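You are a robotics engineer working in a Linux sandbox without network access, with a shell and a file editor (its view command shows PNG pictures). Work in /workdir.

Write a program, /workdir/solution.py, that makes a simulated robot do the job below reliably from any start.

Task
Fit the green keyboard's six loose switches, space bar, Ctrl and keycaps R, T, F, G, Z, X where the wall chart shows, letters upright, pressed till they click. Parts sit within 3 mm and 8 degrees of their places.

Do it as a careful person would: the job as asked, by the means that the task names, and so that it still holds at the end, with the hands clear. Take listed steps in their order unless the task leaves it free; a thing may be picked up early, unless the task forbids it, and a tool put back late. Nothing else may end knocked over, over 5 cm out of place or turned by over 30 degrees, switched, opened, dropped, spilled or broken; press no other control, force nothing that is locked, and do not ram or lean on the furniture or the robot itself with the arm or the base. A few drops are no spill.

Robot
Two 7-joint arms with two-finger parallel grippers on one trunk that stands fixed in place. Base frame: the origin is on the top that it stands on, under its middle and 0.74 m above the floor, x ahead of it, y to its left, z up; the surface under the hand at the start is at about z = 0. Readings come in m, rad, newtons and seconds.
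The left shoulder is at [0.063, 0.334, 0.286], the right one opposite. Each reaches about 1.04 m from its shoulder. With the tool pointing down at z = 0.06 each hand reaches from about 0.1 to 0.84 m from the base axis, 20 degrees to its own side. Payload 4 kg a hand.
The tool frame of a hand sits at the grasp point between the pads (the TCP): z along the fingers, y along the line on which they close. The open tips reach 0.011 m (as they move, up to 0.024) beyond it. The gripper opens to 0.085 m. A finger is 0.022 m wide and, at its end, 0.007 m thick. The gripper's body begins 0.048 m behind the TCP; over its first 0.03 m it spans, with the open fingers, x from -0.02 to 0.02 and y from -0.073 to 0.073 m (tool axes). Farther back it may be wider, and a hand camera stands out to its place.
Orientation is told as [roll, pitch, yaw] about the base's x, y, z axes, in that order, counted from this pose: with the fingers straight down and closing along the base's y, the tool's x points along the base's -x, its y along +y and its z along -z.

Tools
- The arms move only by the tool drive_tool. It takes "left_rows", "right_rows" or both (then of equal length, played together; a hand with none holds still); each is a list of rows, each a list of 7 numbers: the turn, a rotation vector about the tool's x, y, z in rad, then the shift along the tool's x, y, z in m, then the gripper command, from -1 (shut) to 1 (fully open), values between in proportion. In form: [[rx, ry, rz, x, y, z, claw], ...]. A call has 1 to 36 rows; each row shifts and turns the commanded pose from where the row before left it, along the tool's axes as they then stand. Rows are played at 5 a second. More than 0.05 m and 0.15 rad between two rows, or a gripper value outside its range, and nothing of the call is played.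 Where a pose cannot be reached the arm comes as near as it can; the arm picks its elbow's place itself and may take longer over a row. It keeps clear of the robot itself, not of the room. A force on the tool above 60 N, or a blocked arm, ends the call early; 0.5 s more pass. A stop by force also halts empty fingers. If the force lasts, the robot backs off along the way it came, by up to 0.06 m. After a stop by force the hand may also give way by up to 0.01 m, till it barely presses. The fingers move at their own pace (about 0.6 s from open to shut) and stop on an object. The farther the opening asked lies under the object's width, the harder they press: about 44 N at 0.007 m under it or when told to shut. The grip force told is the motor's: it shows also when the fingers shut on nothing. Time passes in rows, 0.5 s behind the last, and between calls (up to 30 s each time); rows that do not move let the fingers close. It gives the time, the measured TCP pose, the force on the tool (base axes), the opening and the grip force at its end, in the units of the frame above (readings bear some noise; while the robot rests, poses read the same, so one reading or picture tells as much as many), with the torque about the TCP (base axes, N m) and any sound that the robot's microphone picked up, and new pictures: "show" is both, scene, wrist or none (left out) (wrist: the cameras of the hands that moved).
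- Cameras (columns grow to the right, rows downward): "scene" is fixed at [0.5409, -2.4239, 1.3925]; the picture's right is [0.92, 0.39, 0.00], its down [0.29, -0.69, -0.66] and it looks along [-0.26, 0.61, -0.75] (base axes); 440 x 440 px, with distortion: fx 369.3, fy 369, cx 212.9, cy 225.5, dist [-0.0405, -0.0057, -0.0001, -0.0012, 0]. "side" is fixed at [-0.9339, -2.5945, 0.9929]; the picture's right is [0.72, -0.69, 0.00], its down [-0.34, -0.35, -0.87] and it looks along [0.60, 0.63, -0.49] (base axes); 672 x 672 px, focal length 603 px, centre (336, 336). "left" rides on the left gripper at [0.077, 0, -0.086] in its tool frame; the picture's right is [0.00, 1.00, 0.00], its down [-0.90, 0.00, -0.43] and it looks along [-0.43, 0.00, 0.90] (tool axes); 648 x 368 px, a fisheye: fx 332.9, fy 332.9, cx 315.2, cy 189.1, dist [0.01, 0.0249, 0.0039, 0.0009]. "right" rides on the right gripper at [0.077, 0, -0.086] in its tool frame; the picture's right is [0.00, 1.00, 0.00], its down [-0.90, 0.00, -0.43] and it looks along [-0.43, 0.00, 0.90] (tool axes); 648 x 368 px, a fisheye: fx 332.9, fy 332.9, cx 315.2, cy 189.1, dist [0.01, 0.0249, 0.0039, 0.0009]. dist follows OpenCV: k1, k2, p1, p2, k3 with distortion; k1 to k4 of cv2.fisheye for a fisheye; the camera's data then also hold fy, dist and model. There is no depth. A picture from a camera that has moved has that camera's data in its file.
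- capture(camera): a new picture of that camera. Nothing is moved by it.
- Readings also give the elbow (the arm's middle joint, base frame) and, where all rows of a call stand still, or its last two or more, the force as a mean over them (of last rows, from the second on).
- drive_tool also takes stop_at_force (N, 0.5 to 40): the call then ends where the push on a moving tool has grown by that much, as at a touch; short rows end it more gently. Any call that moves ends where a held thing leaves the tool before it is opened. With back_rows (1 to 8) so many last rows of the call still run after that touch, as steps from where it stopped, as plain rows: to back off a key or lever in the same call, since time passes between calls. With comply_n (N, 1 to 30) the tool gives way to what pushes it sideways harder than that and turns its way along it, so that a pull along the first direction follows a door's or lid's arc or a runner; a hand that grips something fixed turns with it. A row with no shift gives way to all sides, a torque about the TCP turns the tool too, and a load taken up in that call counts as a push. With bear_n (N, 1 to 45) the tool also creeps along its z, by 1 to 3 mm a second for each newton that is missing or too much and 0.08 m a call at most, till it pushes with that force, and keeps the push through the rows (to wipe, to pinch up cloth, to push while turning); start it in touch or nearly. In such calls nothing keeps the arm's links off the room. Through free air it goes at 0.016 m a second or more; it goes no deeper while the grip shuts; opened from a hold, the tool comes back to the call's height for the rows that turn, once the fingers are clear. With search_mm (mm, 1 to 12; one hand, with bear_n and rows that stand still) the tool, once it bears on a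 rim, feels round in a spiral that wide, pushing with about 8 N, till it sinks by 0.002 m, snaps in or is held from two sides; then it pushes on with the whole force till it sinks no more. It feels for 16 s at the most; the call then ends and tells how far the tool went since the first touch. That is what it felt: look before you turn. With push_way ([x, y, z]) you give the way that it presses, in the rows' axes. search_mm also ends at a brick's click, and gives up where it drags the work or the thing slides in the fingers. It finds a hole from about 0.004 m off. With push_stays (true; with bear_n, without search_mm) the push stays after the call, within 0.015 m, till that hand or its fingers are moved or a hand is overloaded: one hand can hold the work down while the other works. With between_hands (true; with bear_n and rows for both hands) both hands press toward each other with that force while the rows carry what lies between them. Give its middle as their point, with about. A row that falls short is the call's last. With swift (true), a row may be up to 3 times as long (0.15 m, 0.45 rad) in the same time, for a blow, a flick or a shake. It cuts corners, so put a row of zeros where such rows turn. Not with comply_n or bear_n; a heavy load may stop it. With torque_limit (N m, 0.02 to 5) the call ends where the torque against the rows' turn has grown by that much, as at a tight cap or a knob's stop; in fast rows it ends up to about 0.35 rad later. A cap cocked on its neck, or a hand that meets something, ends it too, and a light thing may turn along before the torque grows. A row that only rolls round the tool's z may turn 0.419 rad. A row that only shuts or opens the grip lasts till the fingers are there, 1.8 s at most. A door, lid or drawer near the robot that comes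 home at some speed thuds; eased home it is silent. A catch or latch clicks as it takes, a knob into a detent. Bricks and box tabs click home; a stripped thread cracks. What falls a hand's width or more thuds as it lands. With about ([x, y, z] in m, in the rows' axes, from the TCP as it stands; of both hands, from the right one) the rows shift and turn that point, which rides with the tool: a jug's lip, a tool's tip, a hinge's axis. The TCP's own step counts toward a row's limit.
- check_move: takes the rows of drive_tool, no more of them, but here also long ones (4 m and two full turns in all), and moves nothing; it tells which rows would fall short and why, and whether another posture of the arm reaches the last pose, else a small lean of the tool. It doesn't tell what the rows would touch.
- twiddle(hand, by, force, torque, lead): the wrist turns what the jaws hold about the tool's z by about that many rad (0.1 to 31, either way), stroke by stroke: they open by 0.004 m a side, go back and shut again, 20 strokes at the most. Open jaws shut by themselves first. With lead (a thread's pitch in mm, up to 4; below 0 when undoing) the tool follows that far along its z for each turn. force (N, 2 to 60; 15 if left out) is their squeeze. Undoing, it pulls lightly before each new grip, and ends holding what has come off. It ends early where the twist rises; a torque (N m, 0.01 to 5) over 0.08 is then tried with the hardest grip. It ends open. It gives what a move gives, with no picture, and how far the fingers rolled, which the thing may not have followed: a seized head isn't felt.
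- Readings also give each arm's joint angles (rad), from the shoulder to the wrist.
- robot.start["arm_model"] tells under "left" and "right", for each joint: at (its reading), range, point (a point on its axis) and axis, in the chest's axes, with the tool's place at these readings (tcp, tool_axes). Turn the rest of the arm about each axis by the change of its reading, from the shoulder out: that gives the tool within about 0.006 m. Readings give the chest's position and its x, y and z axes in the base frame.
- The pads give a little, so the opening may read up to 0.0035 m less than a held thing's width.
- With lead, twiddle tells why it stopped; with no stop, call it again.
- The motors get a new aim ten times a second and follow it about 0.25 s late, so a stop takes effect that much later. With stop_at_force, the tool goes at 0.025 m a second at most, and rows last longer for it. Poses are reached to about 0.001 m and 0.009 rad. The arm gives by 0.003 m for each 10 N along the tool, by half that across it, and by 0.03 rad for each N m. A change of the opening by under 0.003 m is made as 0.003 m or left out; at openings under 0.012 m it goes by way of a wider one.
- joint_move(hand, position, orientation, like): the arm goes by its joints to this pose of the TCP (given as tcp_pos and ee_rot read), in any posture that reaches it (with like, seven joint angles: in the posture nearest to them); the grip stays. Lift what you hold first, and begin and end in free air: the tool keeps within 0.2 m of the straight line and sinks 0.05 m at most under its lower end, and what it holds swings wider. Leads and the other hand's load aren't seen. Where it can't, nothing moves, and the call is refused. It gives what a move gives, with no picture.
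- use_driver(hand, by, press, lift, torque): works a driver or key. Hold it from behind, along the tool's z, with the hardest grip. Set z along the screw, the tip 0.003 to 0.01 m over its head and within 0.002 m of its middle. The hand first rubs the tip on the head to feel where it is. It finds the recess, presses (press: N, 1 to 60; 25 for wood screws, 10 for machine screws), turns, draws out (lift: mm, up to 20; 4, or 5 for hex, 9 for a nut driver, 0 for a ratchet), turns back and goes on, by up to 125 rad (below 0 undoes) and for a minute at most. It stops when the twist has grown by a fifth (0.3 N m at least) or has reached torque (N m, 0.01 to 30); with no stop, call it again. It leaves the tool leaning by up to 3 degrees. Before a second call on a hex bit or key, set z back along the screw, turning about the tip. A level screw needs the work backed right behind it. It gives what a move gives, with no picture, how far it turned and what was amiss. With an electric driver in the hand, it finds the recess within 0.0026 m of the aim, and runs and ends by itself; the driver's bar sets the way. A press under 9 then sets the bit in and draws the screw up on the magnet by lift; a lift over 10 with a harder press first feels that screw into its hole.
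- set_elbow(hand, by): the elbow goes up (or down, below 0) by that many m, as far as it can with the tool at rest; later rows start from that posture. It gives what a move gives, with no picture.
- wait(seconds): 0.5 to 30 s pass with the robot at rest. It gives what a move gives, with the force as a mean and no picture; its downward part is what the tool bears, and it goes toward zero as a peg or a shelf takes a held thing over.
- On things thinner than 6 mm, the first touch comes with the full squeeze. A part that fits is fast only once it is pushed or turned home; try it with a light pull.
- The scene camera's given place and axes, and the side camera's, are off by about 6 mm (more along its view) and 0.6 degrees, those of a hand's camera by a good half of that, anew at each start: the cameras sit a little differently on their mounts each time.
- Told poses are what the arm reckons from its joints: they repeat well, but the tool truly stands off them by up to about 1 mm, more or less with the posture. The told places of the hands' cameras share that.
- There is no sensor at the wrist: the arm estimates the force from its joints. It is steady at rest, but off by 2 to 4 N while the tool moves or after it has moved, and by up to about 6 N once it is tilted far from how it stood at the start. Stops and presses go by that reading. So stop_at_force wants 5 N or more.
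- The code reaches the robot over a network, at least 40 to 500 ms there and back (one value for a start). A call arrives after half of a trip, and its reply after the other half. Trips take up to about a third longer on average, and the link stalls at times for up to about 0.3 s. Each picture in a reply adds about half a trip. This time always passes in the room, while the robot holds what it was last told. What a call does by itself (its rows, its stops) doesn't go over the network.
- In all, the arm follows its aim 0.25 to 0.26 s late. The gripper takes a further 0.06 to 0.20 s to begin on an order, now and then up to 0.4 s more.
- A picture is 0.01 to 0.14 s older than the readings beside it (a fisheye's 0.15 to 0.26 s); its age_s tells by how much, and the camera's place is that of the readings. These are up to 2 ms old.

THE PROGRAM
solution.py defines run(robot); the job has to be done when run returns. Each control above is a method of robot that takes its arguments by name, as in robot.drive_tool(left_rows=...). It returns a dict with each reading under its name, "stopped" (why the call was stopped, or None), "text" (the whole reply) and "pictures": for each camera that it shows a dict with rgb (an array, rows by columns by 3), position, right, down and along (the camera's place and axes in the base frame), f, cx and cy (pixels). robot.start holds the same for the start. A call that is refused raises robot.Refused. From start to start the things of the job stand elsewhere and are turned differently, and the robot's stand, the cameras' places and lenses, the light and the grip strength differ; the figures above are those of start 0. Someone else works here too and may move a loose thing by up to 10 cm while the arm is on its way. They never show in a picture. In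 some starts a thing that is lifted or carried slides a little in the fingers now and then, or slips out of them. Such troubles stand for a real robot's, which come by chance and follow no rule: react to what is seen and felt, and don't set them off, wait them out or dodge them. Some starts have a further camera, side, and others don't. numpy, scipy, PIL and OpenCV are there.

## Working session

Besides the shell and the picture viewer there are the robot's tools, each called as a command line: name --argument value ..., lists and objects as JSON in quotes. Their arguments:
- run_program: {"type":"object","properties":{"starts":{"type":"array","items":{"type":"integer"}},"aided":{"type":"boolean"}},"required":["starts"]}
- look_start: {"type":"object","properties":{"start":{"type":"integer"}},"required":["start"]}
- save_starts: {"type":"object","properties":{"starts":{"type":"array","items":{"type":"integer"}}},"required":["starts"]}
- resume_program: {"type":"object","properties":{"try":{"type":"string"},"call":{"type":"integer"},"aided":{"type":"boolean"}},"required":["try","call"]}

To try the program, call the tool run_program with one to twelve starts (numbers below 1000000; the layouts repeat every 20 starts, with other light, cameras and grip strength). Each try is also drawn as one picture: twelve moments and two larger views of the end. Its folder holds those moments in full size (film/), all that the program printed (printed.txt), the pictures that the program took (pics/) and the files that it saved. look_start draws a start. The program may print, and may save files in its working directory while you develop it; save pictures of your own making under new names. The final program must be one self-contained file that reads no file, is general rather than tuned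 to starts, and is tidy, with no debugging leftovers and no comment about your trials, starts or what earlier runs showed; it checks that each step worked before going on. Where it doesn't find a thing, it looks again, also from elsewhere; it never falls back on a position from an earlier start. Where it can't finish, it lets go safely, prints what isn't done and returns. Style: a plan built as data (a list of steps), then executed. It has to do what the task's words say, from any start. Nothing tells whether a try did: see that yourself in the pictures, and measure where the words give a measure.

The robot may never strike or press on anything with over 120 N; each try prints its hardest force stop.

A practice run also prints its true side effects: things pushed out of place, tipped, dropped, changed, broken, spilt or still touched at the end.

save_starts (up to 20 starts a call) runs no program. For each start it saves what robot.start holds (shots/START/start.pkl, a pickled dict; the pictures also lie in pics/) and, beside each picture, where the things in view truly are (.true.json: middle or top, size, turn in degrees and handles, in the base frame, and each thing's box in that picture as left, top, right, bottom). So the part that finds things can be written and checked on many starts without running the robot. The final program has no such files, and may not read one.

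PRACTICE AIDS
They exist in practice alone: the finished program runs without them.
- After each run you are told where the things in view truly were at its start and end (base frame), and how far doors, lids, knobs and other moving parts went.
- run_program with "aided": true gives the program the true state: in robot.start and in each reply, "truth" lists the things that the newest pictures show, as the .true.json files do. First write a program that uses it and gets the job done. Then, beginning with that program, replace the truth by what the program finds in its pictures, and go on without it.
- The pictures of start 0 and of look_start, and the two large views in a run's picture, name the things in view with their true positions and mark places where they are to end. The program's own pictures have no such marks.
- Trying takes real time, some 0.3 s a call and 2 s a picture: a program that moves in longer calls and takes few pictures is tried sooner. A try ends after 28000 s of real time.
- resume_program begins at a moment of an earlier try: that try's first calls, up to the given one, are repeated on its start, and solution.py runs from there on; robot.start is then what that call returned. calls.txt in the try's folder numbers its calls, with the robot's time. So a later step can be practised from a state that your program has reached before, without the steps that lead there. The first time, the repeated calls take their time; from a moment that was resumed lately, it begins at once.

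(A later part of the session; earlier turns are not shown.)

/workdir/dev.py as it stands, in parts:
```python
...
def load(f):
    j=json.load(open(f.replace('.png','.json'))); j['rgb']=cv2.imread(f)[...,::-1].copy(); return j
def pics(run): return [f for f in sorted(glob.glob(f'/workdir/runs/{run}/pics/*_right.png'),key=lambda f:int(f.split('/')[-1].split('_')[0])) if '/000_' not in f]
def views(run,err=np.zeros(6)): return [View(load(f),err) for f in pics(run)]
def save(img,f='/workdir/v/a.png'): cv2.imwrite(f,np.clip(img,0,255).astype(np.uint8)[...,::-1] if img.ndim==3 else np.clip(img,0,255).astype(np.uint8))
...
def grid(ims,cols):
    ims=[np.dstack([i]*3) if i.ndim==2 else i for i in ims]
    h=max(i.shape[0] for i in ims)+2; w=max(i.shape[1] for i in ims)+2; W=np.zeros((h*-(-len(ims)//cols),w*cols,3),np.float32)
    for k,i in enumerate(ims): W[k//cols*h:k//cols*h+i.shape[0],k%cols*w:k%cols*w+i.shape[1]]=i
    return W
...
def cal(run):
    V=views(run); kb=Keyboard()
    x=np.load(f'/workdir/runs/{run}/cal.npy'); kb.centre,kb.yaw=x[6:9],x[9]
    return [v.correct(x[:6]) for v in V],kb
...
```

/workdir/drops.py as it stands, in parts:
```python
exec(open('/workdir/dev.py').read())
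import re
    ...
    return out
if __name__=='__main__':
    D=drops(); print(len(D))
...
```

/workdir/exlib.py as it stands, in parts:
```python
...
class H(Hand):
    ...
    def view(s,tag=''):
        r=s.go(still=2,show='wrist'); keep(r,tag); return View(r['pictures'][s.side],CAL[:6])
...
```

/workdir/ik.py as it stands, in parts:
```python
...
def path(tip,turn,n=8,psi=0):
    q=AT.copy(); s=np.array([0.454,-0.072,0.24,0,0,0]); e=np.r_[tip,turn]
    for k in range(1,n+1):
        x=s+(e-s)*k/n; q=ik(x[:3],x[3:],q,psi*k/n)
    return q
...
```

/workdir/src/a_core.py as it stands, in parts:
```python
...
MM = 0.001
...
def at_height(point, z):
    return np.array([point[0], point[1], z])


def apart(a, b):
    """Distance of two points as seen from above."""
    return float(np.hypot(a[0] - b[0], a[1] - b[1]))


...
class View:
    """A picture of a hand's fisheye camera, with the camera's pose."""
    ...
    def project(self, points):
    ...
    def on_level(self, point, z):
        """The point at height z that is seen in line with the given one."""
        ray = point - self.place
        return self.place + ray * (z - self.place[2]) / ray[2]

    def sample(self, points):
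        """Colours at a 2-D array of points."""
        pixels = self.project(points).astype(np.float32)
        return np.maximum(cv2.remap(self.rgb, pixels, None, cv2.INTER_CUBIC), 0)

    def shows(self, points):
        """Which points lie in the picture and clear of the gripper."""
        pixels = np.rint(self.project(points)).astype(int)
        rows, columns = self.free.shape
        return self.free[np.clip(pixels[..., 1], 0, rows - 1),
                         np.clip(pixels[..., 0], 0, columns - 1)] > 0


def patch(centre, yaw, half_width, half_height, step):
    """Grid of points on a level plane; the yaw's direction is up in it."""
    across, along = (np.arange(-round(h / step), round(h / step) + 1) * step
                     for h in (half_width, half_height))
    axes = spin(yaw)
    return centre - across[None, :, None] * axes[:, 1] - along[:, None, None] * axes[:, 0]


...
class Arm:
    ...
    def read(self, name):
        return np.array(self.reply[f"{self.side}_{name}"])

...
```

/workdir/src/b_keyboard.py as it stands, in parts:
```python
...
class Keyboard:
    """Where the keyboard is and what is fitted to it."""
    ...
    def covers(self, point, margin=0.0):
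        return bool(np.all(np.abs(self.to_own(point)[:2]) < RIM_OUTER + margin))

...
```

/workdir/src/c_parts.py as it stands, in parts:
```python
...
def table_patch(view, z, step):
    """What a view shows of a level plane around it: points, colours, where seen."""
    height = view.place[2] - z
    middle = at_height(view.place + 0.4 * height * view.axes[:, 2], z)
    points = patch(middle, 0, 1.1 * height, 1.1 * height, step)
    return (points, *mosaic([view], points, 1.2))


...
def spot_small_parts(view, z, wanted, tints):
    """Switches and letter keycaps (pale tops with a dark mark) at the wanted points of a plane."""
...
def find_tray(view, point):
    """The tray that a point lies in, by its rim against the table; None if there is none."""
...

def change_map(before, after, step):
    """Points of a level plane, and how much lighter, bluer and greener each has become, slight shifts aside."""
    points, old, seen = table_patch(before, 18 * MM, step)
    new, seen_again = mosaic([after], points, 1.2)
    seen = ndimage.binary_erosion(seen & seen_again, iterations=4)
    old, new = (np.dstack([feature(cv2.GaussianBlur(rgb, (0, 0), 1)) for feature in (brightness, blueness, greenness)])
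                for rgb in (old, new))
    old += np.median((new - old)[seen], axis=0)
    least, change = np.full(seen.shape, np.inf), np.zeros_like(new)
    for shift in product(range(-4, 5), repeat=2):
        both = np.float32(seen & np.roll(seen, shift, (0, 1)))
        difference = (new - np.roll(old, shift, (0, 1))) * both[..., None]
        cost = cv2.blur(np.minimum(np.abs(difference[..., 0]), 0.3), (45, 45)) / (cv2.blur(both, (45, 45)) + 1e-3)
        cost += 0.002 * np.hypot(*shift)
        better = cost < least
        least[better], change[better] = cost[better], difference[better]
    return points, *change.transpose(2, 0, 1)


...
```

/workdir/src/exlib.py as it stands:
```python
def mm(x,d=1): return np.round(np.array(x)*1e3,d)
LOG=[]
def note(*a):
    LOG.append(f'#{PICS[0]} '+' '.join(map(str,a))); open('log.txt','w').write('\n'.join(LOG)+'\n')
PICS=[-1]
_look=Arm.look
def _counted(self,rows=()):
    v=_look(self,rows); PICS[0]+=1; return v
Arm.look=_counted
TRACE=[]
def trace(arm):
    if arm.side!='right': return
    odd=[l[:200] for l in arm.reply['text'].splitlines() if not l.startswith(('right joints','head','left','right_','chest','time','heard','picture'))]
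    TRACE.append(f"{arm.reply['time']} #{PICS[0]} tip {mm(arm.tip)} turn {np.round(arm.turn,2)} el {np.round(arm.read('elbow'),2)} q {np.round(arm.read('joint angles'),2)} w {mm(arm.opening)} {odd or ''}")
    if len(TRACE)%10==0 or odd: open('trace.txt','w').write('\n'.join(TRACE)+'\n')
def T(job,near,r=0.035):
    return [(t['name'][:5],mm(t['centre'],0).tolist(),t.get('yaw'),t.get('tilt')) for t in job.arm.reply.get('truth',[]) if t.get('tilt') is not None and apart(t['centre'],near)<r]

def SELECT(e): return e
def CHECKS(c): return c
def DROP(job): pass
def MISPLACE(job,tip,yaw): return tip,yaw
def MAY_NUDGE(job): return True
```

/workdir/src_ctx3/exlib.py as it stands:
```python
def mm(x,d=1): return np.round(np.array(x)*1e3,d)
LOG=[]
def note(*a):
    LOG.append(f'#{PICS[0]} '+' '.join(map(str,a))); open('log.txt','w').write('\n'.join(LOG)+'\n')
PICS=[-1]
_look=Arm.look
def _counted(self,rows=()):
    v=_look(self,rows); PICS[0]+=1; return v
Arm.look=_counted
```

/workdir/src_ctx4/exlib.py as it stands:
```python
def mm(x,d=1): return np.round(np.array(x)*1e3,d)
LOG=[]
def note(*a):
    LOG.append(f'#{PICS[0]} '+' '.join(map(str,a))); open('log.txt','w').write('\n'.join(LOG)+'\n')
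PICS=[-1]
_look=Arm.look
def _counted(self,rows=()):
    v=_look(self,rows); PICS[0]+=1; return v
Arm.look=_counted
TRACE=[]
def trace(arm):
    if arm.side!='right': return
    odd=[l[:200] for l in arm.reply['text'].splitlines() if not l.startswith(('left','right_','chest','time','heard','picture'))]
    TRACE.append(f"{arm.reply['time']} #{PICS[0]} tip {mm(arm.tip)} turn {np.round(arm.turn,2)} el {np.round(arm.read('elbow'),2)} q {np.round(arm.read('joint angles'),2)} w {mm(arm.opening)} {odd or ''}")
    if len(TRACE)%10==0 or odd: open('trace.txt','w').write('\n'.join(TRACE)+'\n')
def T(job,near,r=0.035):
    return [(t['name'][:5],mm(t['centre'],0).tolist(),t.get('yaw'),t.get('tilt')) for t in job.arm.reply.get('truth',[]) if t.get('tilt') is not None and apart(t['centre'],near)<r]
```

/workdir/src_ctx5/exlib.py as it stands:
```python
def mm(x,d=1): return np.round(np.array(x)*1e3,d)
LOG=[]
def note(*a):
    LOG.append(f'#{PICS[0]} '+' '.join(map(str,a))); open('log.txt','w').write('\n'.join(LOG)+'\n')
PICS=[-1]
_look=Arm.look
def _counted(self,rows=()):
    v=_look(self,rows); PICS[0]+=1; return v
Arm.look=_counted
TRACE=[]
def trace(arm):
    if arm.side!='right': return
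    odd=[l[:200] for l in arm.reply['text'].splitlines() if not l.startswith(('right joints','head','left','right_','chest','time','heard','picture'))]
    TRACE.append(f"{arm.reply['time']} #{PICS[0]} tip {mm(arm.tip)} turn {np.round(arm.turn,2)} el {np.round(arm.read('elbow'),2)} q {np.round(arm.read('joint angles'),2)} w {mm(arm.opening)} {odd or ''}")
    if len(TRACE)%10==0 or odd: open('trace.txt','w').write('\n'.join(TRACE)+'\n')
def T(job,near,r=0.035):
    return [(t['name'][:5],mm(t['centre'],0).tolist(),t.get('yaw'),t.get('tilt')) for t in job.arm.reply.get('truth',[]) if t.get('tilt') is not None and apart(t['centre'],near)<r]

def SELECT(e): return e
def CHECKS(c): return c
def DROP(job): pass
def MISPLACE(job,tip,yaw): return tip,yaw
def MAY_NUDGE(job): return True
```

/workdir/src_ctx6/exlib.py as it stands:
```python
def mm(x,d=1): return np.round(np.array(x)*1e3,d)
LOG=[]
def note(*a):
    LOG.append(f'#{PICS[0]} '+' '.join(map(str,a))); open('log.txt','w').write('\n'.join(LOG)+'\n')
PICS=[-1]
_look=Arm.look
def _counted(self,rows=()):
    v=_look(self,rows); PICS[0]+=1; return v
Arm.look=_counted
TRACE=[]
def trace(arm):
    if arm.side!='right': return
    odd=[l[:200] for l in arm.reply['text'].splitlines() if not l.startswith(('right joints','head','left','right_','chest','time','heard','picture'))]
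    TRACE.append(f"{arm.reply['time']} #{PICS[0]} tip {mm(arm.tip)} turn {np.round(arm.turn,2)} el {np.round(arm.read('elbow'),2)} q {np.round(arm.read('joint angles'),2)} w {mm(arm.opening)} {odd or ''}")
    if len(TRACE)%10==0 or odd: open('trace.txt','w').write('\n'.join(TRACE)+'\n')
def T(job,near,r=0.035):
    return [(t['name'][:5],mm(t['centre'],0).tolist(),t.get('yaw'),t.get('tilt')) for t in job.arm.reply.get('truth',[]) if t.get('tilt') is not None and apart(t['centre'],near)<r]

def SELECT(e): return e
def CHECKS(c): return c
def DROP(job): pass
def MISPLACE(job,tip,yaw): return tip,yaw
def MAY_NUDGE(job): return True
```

```bash
cd /workdir; cat > st.py <<'E'
exec(open('/workdir/dev.py').read())
import pickle,os,time
def records(pat='027_*'):
    out=[]
    for r in sorted(glob.glob('/workdir/runs/'+pat)):
        if os.path.exists(r+'/rec.pkl'): out+=[dict(x,run=r.split('/')[-1],k=k) for k,x in enumerate(pickle.load(open(r+'/rec.pkl','rb')))]
    return out
def getviews(r,which): 
    x=np.load(f"/workdir/runs/{r['run']}/cal.npy"); P=pics(r['run'])
    return [View(load(P[n]),x[:6]) for n in r[which]]
def edge_cloud(views,step=0.6*MM,levels=np.arange(-3,50,1.5)*MM,dbg=False):
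    ref=views[0]; z0=15*MM
    points,rgb,seen=table_patch(ref,z0,step)
    rows,cols=np.nonzero(seen.any(1))[0],np.nonzero(seen.any(0))[0]
    points=points[rows[0]:rows[-1]+1,cols[0]:cols[-1]+1]; seen=seen[rows[0]:rows[-1]+1,cols[0]:cols[-1]+1]
    def detail(view,pts):
        light=np.log(view.sample(pts).sum(-1)+25)
        return cv2.GaussianBlur(light,(0,0),1.0)-cv2.GaussianBlur(light,(0,0),2.5)
    W=lambda a: cv2.GaussianBlur(a,(0,0),2.2)
    own=detail(ref,points); energy=W(own*own)
    vol=[]
    for z in levels:
        pts=ref.place+(points-ref.place)*(z-ref.place[2])/(z0-ref.place[2])
        agree=[]
        for v in views[1:]:
            other=detail(v,pts); ok=cv2.erode(np.uint8(v.shows(pts)),np.ones((9,9),np.uint8))>0
            agree.append(np.where(ok,2*W(own*other)/(energy+W(other*other)+1e-5),np.nan))
        vol.append(agree)
    vol=np.float32(vol)
    return points,seen,energy,vol,ref,z0,levels
if __name__=='__main__':
    R=records(); print(len(R),sum(r['it'] is None for r in R))
    for i,r in enumerate(R):
        it=r['it']; print(i,r['run'][-3:],r['kind'],len(r['hi']),r['lo'] and len(r['lo']),mm(r['at'],0),it and (mm(it['centre'],0),it['tilt'],round(apart(it['centre'],r['at'])*1e3)),end=' || ' if i%2==0 else '\n')
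E
python st.py
```

```text
88 9
0 131 F 5 5 [327. 197.  42.] (array([342., 198.,   9.]), 0, 15) || 1 131 red 5 5 [336.  43.  34.] (array([349.,  32.,  10.]), 0, 17)
2 131 G 5 5 [243. 184.  42.] (array([239., 236.,  28.]), 0, 52) || 3 131 red 5 5 [268.  75.  34.] (array([267.,  75.,  19.]), 75, 1)
4 131 Space 5 5 [266. -95.  40.] (array([267., -98.,   5.]), 0, 3) || 5 131 red 5 5 [324.  78.  33.] (array([324.,  75.,   6.]), 0, 3)
6 131 Z 5 5 [267. 235.  41.] (array([292., 239.,   5.]), 0, 25) || 7 131 brown 5 5 [269.  92.  34.] (array([268.,  94.,  20.]), 63, 2)
8 132 R 5 5 [311. 161.  42.] (array([240., 167.,  28.]), 0, 71) || 9 132 red 5 5 [282.  33.  34.] (array([294.,  62.,   8.]), 141, 31)
10 132 T 5 5 [315. 137.  41.] (array([362., 155.,   9.]), 0, 50) || 11 132 red 5 5 [268.   6.  35.] (array([248.,  -4.,  19.]), 112, 23)
12 132 red 5 None [361.  27.  34.] None || 13 132 G 5 5 [324. 159.  41.] (array([334., 163.,   9.]), 0, 10)
14 132 brown 5 5 [277. -47.  34.] (array([302., -30.,   6.]), 0, 31) || 15 132 X 5 5 [328. 119.  41.] (array([334., 143.,  12.]), 90, 25)
16 133 F 5 5 [342. 160.  42.] (array([290., 167.,  28.]), 0, 53) || 17 133 red 5 5 [338.  37.  35.] (array([355.,  32.,   8.]), 141, 17)
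18 133 red 5 5 [347.  36.  36.] (array([343.,  49.,   8.]), 141, 13) || 19 133 Space 5 5 [271.  54.  40.] (array([275.,  48.,  26.]), 9, 7)
20 133 red 5 5 [338.  -0.  34.] (array([347., -47.,   8.]), 141, 48) || 21 133 Z 5 5 [330. 195.  43.] (array([336., 196.,   5.]), 0, 6)
22 133 brown 5 5 [354.  23.  35.] (array([398.,  19.,  12.]), 106, 45) || 23 133 X 5 5 [282. 169.  42.] (array([271., 161.,  28.]), 0, 14)
24 134 red 5 5 [358.  -2.  35.] (array([349.,  -9.,   8.]), 141, 11) || 25 134 F 5 5 [316.  97.  43.] (array([271., 111.,  28.]), 0, 47)
26 134 red 5 None [369. -33.  34.] None || 27 134 Ctrl 5 5 [297.  27.  40.] (array([298.,   1.,  20.]), 92, 26)
28 134 brown 5 5 [352. -72.  34.] (array([361., -67.,   6.]), 0, 10) || 29 134 G 5 5 [340. 114.  42.] (array([336., 134.,   5.]), 0, 20)
30 134 brown 5 5 [379. -27.  35.] (array([392., -33.,  10.]), 4, 14) || 31 134 X 5 5 [266. 117.  42.] (array([288., 155.,  28.]), 0, 44)
32 135 T 5 5 [296.  80.  42.] (array([289., 136.,  28.]), 0, 57) || 33 135 red 5 5 [333. -14.  35.] (array([344., -20.,   6.]), 0, 13)
34 135 F 5 5 [317.  94.  42.] (array([326.,  94.,  25.]), 0, 9) || 35 135 red 5 5 [342. -22.  35.] (array([356., -40.,   8.]), 141, 23)
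36 135 Ctrl 5 5 [246. 101.  41.] (array([210.,  75.,  10.]), 90, 45) || 37 135 G 5 5 [404. 141.  41.] (array([415., 165.,   9.]), 0, 27)
38 135 brown 5 5 [344. -91.  33.] (array([358., -82.,   6.]), 0, 16) || 39 135 Z 5 5 [296. 135.  42.] (array([310., 139.,  27.]), 15, 14)
40 136 red 5 None [329.  51.  34.] None || 41 136 F 5 5 [258. 142.  42.] (array([239., 186.,  28.]), 0, 48)
42 136 red 5 5 [288.  11.  35.] (array([302.,   3.,   8.]), 141, 16) || 43 136 Space 5 5 [214.  40.  40.] (array([219.,  20.,  24.]), 6, 20)
44 136 red 5 5 [269. -22.  35.] (array([250., -28.,  19.]), 164, 19) || 45 136 G 5 5 [302. 163.  42.] (array([301., 160.,   5.]), 0, 3)
46 136 brown 5 5 [338.   1.  35.] (array([343.,   4.,  10.]), 0, 6) || 47 136 Z 5 5 [227. 187.  42.] (array([271., 192.,  25.]), 180, 44)
48 137 red 5 None [391.  48.  34.] None || 49 137 F 5 5 [357. 194.  42.] (array([290., 217.,  28.]), 0, 71)
50 137 red 5 None [369.  31.  35.] None || 51 137 Ctrl 5 5 [231. 213.  40.] (array([241., 212.,  23.]), 160, 10)
52 137 red 5 5 [354.  40.  34.] (array([355.,  37.,   6.]), 0, 3) || 53 137 G 4 4 [371. 229.  41.] (array([382., 231.,  13.]), 40, 11)
54 137 brown 5 5 [321.  90.  35.] (array([299.,  66.,  19.]), 166, 33) || 55 137 X 5 5 [256. 220.  41.] (array([251., 231.,  29.]), 75, 12)
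56 139 red 5 None [298.  27.  36.] None || 57 139 T 5 5 [291. 148.  42.] (array([240., 167.,  28.]), 0, 55)
58 139 red 5 5 [279.   4.  34.] (array([296.,   3.,   9.]), 163, 17) || 59 139 Space 5 5 [ 313. -203.   41.] (array([ 312., -206.,    5.]), 0, 3)
60 139 red 5 5 [318.  44.  35.] (array([337.,  48.,  12.]), 141, 20) || 61 139 G 5 5 [262. 142.  42.] (array([268., 148.,  26.]), 13, 8)
62 139 brown 5 5 [337.  11.  35.] (array([337.,  16.,  12.]), 106, 5) || 63 139 Z 5 5 [315. 171.  43.] (array([339., 174.,   9.]), 0, 24)
64 140 T 5 5 [378. 182.  42.] (array([380., 180.,   9.]), 0, 3) || 65 140 red 5 None [389.  65.  37.] None
66 140 G 4 4 [414. 206.  43.] (array([418., 210.,   9.]), 0, 5) || 67 140 red 5 None [380.  29.  37.] None
68 140 Space 5 5 [392. -62.  41.] (array([395., -66.,   5.]), 0, 5) || 69 140 Z 5 None [383. 182.  42.] None
70 140 brown 5 5 [418.  42.  35.] (array([402.,  21.,  12.]), 106, 26) || 71 140 X 5 5 [294. 164.  42.] (array([271., 161.,  28.]), 0, 23)
72 141 red 5 5 [355. -29.  35.] (array([348.,  -7.,   8.]), 141, 24) || 73 141 T 5 5 [330. 110.  43.] (array([289., 136.,  28.]), 0, 49)
74 141 red 5 5 [358. -60.  35.] (array([349., -66.,   8.]), 106, 11) || 75 141 Space 5 5 [282. -27.  39.] (array([297., -51.,  19.]), 0, 28)
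76 141 brown 5 5 [369. -58.  34.] (array([388., -44.,  10.]), 0, 24) || 77 141 F 5 5 [336. 109.  41.] (array([358., 115.,   8.]), 90, 23)
78 141 brown 5 5 [381. -28.  35.] (array([402., -39.,  10.]), 4, 24) || 79 141 Z 5 5 [298. 143.  41.] (array([319., 148.,  25.]), 3, 21)
80 142 red 5 5 [309.  32.  35.] (array([324.,  22.,  10.]), 0, 17) || 81 142 F 5 5 [275. 150.  41.] (array([239., 186.,  28.]), 0, 51)
82 142 red 5 5 [299.  40.  34.] (array([293.,  62.,   8.]), 141, 23) || 83 142 Ctrl 5 5 [216. 116.  40.] (array([219.,  89.,  26.]), 22, 27)
84 142 red 5 5 [290.   3.  34.] (array([295., -16.,   8.]), 141, 20) || 85 142 G 5 5 [360. 203.  41.] (array([378., 224.,  12.]), 90, 27)
86 142 brown 5 5 [283.  48.  33.] (array([304.,   9.,   8.]), 78, 44) || 87 142 X 5 5 [210. 170.  41.] (array([187., 164.,  21.]), 157, 24)
```

```bash
cd /workdir; cat > /tmp/l.py <<'E'
exec(open('/workdir/st.py').read().split("if __name__")[0])
R=records()
ims=[]
for i in (22,44,55,60):
    r=R[i]; V=getviews(r,'hi'); t=time.time()
    points,seen,energy,vol,ref,z0,levels=edge_cloud(V); print(time.time()-t,vol.shape)
    n=np.isfinite(vol).sum(1); score=np.where(n>=2,np.nansum(vol,1)/np.maximum(n,1),-1)
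    k=score.argmax(0); best=score.max(0); z=levels[k]
    ok=seen&(best>0.7)&(energy>1e-4)
    col=cv2.applyColorMap(np.uint8(np.clip(z/0.045,0,1)*255),cv2.COLORMAP_JET)[...,::-1]*ok[...,None]
    ims+=[gam(ref.sample(points))*seen[...,None],col]
save(grid(ims,2))
E
python /tmp/l.py
```

```text
5.4385154247283936 (36, 4, 422, 719)
5.354191780090332 (36, 4, 417, 713)
5.373859405517578 (36, 4, 412, 703)
6.012382507324219 (36, 4, 433, 735)
```

View /workdir/v/a.png

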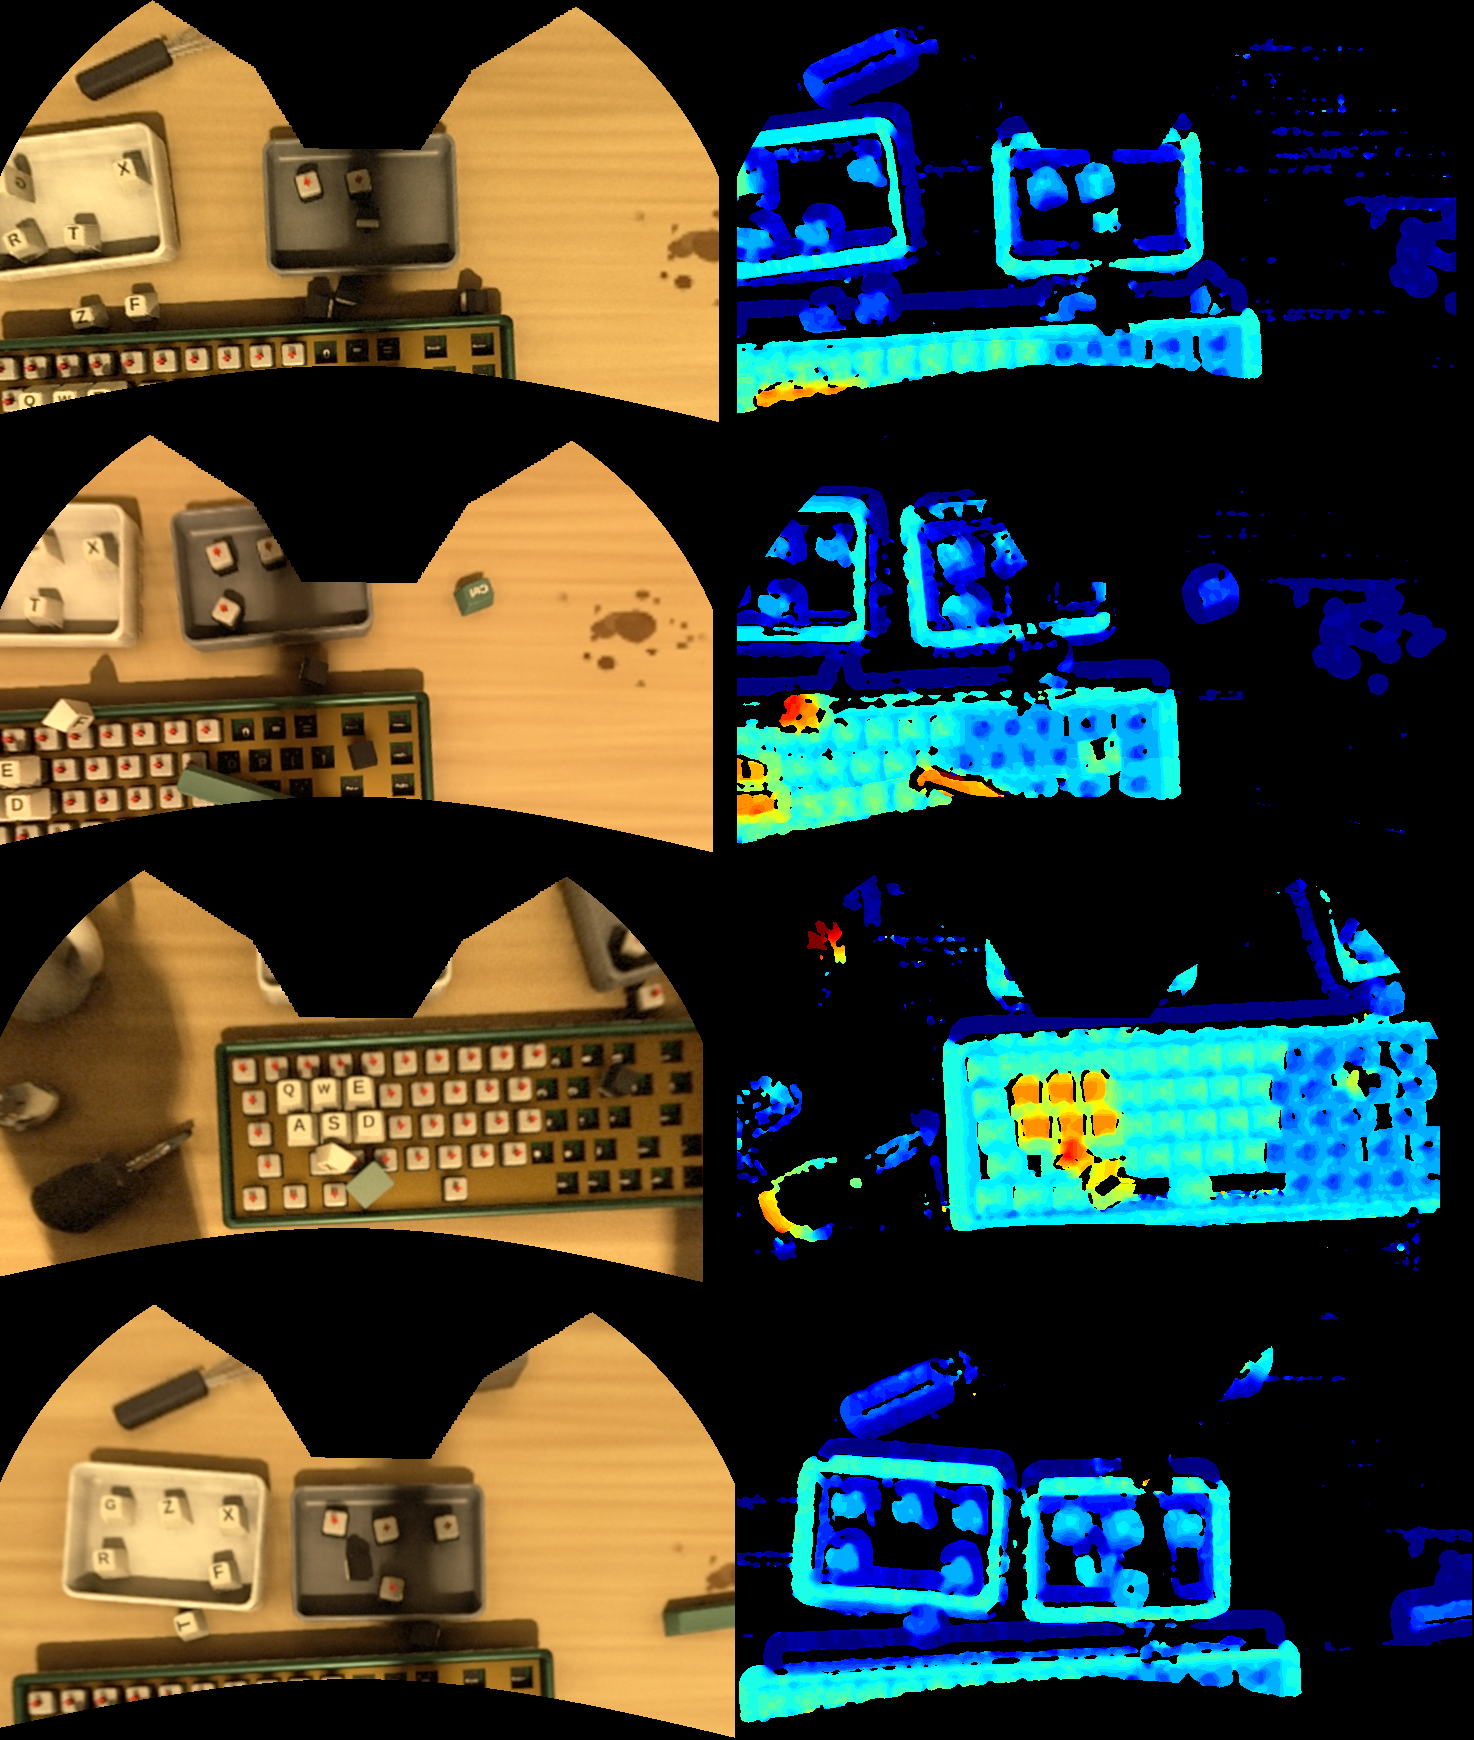

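```bash
cd /workdir; cat > st2.py <<'E'
exec(open('/workdir/st.py').read().split("def edge_cloud")[0])
LEVELS=np.arange(-3,52,1.5)*MM
def relief(views,middle,half,step=0.6*MM):
    """Points on the edges that the views show around a place, each at the height at which the views agree on it."""
    shades=[np.log(view.rgb.sum(-1)+20) for view in views]
    clear=[cv2.erode(view.free,np.ones((9,9),np.uint8)) for view in views]
    coarse=patch(at_height(middle,15*MM),0,half[1],half[0],8*step)
    def enlarge(a): return cv2.resize(np.float32(a),None,fx=8,fy=8)[4:-4,4:-4]
    def detail(k,points):
        pixels=enlarge(views[k].project(points))
        shade=cv2.remap(shades[k],pixels,None,cv2.INTER_LINEAR)
        fine=cv2.GaussianBlur(shade,(0,0),1.0)
        return fine,fine-cv2.GaussianBlur(shade,(0,0),2.5),cv2.remap(clear[k],pixels,None,cv2.INTER_NEAREST)
    W=lambda a: cv2.GaussianBlur(a,(0,0),2.0)
    cloud=[]
    for k,view in enumerate(views):
        fine,own,seen=detail(k,coarse); energy=W(own*own); scores=[]
        for z in LEVELS:
            points=view.place+(coarse-view.place)*(z-view.place[2])/(15*MM-view.place[2])
            total,count=0,0
            for j in set(range(len(views)))-{k}:
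                _,other,ok=detail(j,points)
                total=total+ok*2*W(own*other)/(energy+W(other*other)+2e-5); count=count+ok
            scores.append(total/np.maximum(count,2.5))
        scores=np.float32(scores); level=scores.argmax(0)
        gy,gx=np.gradient(fine); slope=np.hypot(gx,gy)
        good=(seen>0)&(scores.max(0)>0.55)&(slope>0.015)&(slope>0.85*ndimage.maximum_filter(slope,5))&(level>0)&(level<len(LEVELS)-1)
        r,c=np.nonzero(good); l=level[good]
        a,b,d=(scores[l+i,r,c] for i in (-1,0,1))
        z=LEVELS[l]+1.5*MM*0.5*(a-d)/np.minimum(a-2*b+d,-1e-9)
        rays=enlarge(coarse)[good]-view.place
        cloud.append(np.column_stack([view.place+rays*((z-view.place[2])/rays[:,2])[:,None],b,slope[good]]))
    return np.concatenate(cloud)
def draw(cloud,middle,half=0.02,px=0.00016,truth=()):
    n=int(2*half/px); im=np.zeros((n,n,3),np.float32)
    col=cv2.applyColorMap(np.uint8(np.clip(cloud[:,2]/0.045,0,1)*255)[:,None],cv2.COLORMAP_JET)[:,0,::-1]
    P=lambda p:(int((middle[1]-p[1]+half)/px),int((middle[0]-p[0]+half)/px))
    for i in np.argsort(cloud[:,2]):
        if apart(cloud[i],middle)<1.5*half: cv2.circle(im,P(cloud[i]),1,col[i].tolist(),-1)
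    for t in truth: cv2.drawMarker(im,P(t['centre']),(255,255,255),0,12,1)
    return im
E
cat > /tmp/l.py <<'E'
exec(open('/workdir/st2.py').read())
R=records()
ims=[]
for i in (22,44,55,60,17,20,15,53,85,86):
    r=R[i]; c=np.array(r['it']['centre'])
    for w in ('hi','lo'):
        V=getviews(r,w); t=time.time()
        C=relief(V,c,(0.04,0.04)); print(i,w,round(time.time()-t,1),len(C))
        if w=='hi': ims.append(gam(V[1].sample(patch(c,0,0.02,0.02,0.00016)),0.6))
        ims.append(draw(C,c,truth=r['truth']))
save(grid(ims,6))
E
python /tmp/l.py | head -3
```

```text
22 hi 0.3 5903
22 lo 0.3 4769
44 hi 0.3 9610
```

View /workdir/v/a.png

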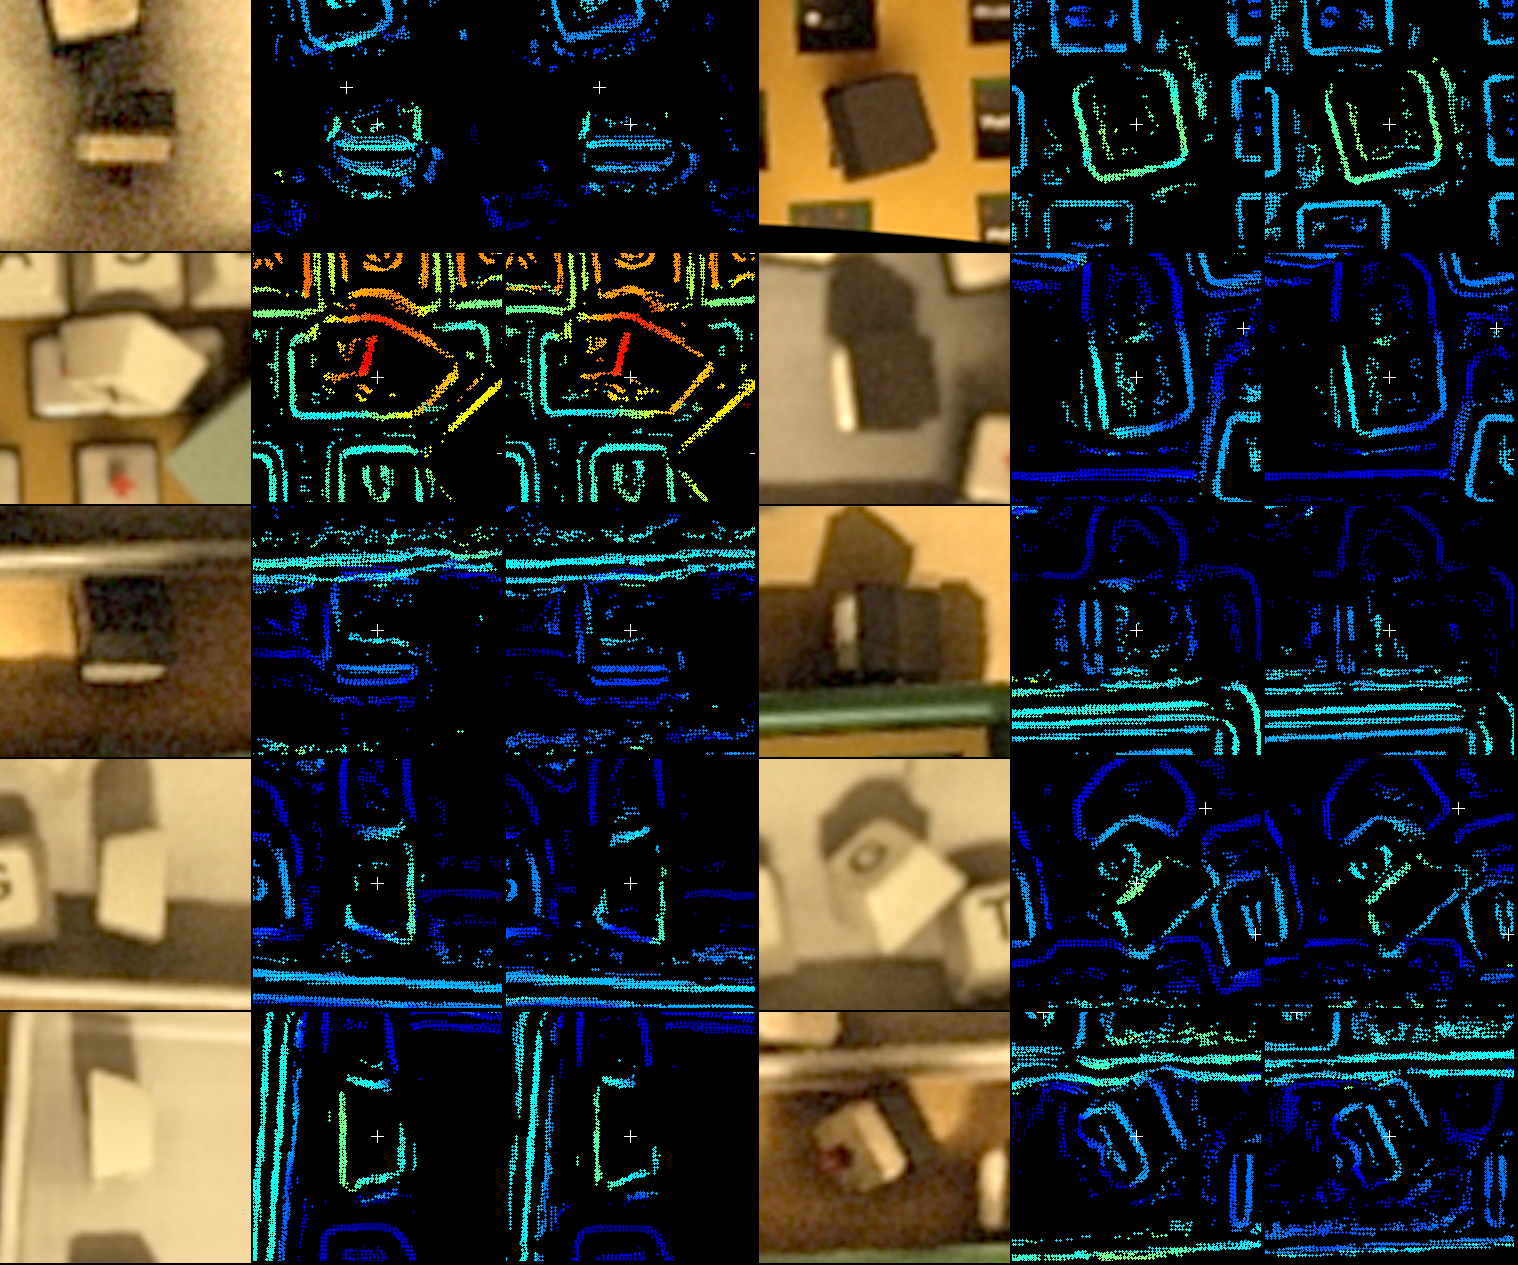

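```bash
cd /workdir; python - <<'E'
s=open('src/c_parts.py').read()
s=s[:s.index('def change_map')]
s+='''def relief(views, middle, half):
    """Points on the edges that several views show around a place, each at the height at which they agree on it."""
    levels, step = np.arange(-3, 52, 1.5) * MM, 0.6 * MM
    shades = [np.log(view.rgb.sum(-1) + 20) for view in views]
    inner = [cv2.erode(view.free, np.ones((9, 9), np.uint8)) for view in views]
    coarse = patch(at_height(middle, 15 * MM), 0, half, half, 8 * step)

    def enlarge(grid):
        return cv2.resize(np.float32(grid), None, fx=8, fy=8)[4:-4, 4:-4]

    def blur(image, size=2.0):
        return cv2.GaussianBlur(image, (0, 0), size)

    def look(k, points):
        pixels = enlarge(views[k].project(points))
        shade = cv2.remap(shades[k], pixels, None, cv2.INTER_LINEAR)
        return blur(shade, 1), blur(shade, 1) - blur(shade, 2.5), cv2.remap(inner[k], pixels, None, cv2.INTER_NEAREST)

    cloud = []
    for k, view in enumerate(views):
        shade, own, seen = look(k, coarse)
        energy, agreement = blur(own * own) + 2e-5, []
        for z in levels:
            others = [look(j, view.on_level(coarse, z))[1:] for j in range(len(views)) if j != k]
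            agreement.append(sum(2 * shown * blur(own * other) / (energy + blur(other * other)) for other, shown in others)
                             / np.maximum(sum(shown for _, shown in others), np.float32(2.5)))
        slope = np.hypot(*np.gradient(shade))
        edge = (slope > 0.85 * ndimage.maximum_filter(slope, 5)) & (slope > 0.3 * ndimage.maximum_filter(slope, 13))
        edge &= (seen > 0) & (slope > 0.015) & (np.max(agreement, 0) > 0.55)
        cloud.append(view.on_level(enlarge(coarse)[edge], levels[np.argmax(agreement, 0)[edge], None]))
    return np.concatenate(cloud)
'''
open('src/c_parts.py','w').write(s)
s=open('src/a_core.py').read()
a='''        """The point at height z that is seen in line with the given one."""
        ray = point - self.place
        return self.place + ray * (z - self.place[2]) / ray[2]
'''
assert a in s
s=s.replace(a,'''        """The point at height z that is seen in line with the given one."""
        ray = point - self.place
        return self.place + ray * (z - self.place[2]) / ray[..., 2:]
''')
open('src/a_core.py','w').write(s)
E
cat > prep.py <<'E'
exec(open('/workdir/st.py').read().split("def edge_cloud")[0])
from multiprocessing import Pool
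def work(r):
    V=getviews(r,'hi'); t=time.time(); C=relief(V,r['at'],0.11); t=time.time()-t
    kb=Keyboard(); kb.centre,kb.yaw=r['kb']
    trays=[]
    for top,yaw in r['trays']:
        tr=apart(top,r['at'])<0.16 and find_tray(V[0],top)
        trays.append((tr.top,tr.yaw,1) if tr else (top,yaw,0))
    up=[(p.kind,p.top,p.yaw,p.score,k) for k,v in enumerate(V[:4]) if k!=2 for p in spot_small_parts(v,14*MM,lambda q:apart(q,r['at'])<0.13 and not kb.covers(q),r['tints'])]
    return dict(r,cloud=np.float32(C),trays2=trays,up=up,t=t)
if __name__=='__main__':
    cv2.setNumThreads(1)
    with Pool(4) as p: out=p.map(work,records())
    pickle.dump(out,open('/workdir/v/clouds.pkl','wb')); print(np.mean([r['t'] for r in out]),np.mean([len(r['cloud']) for r in out]))
E
nproc; OMP_NUM_THREADS=1 python prep.py
```

```text
2
4.654293049465526 35930.38636363636
```

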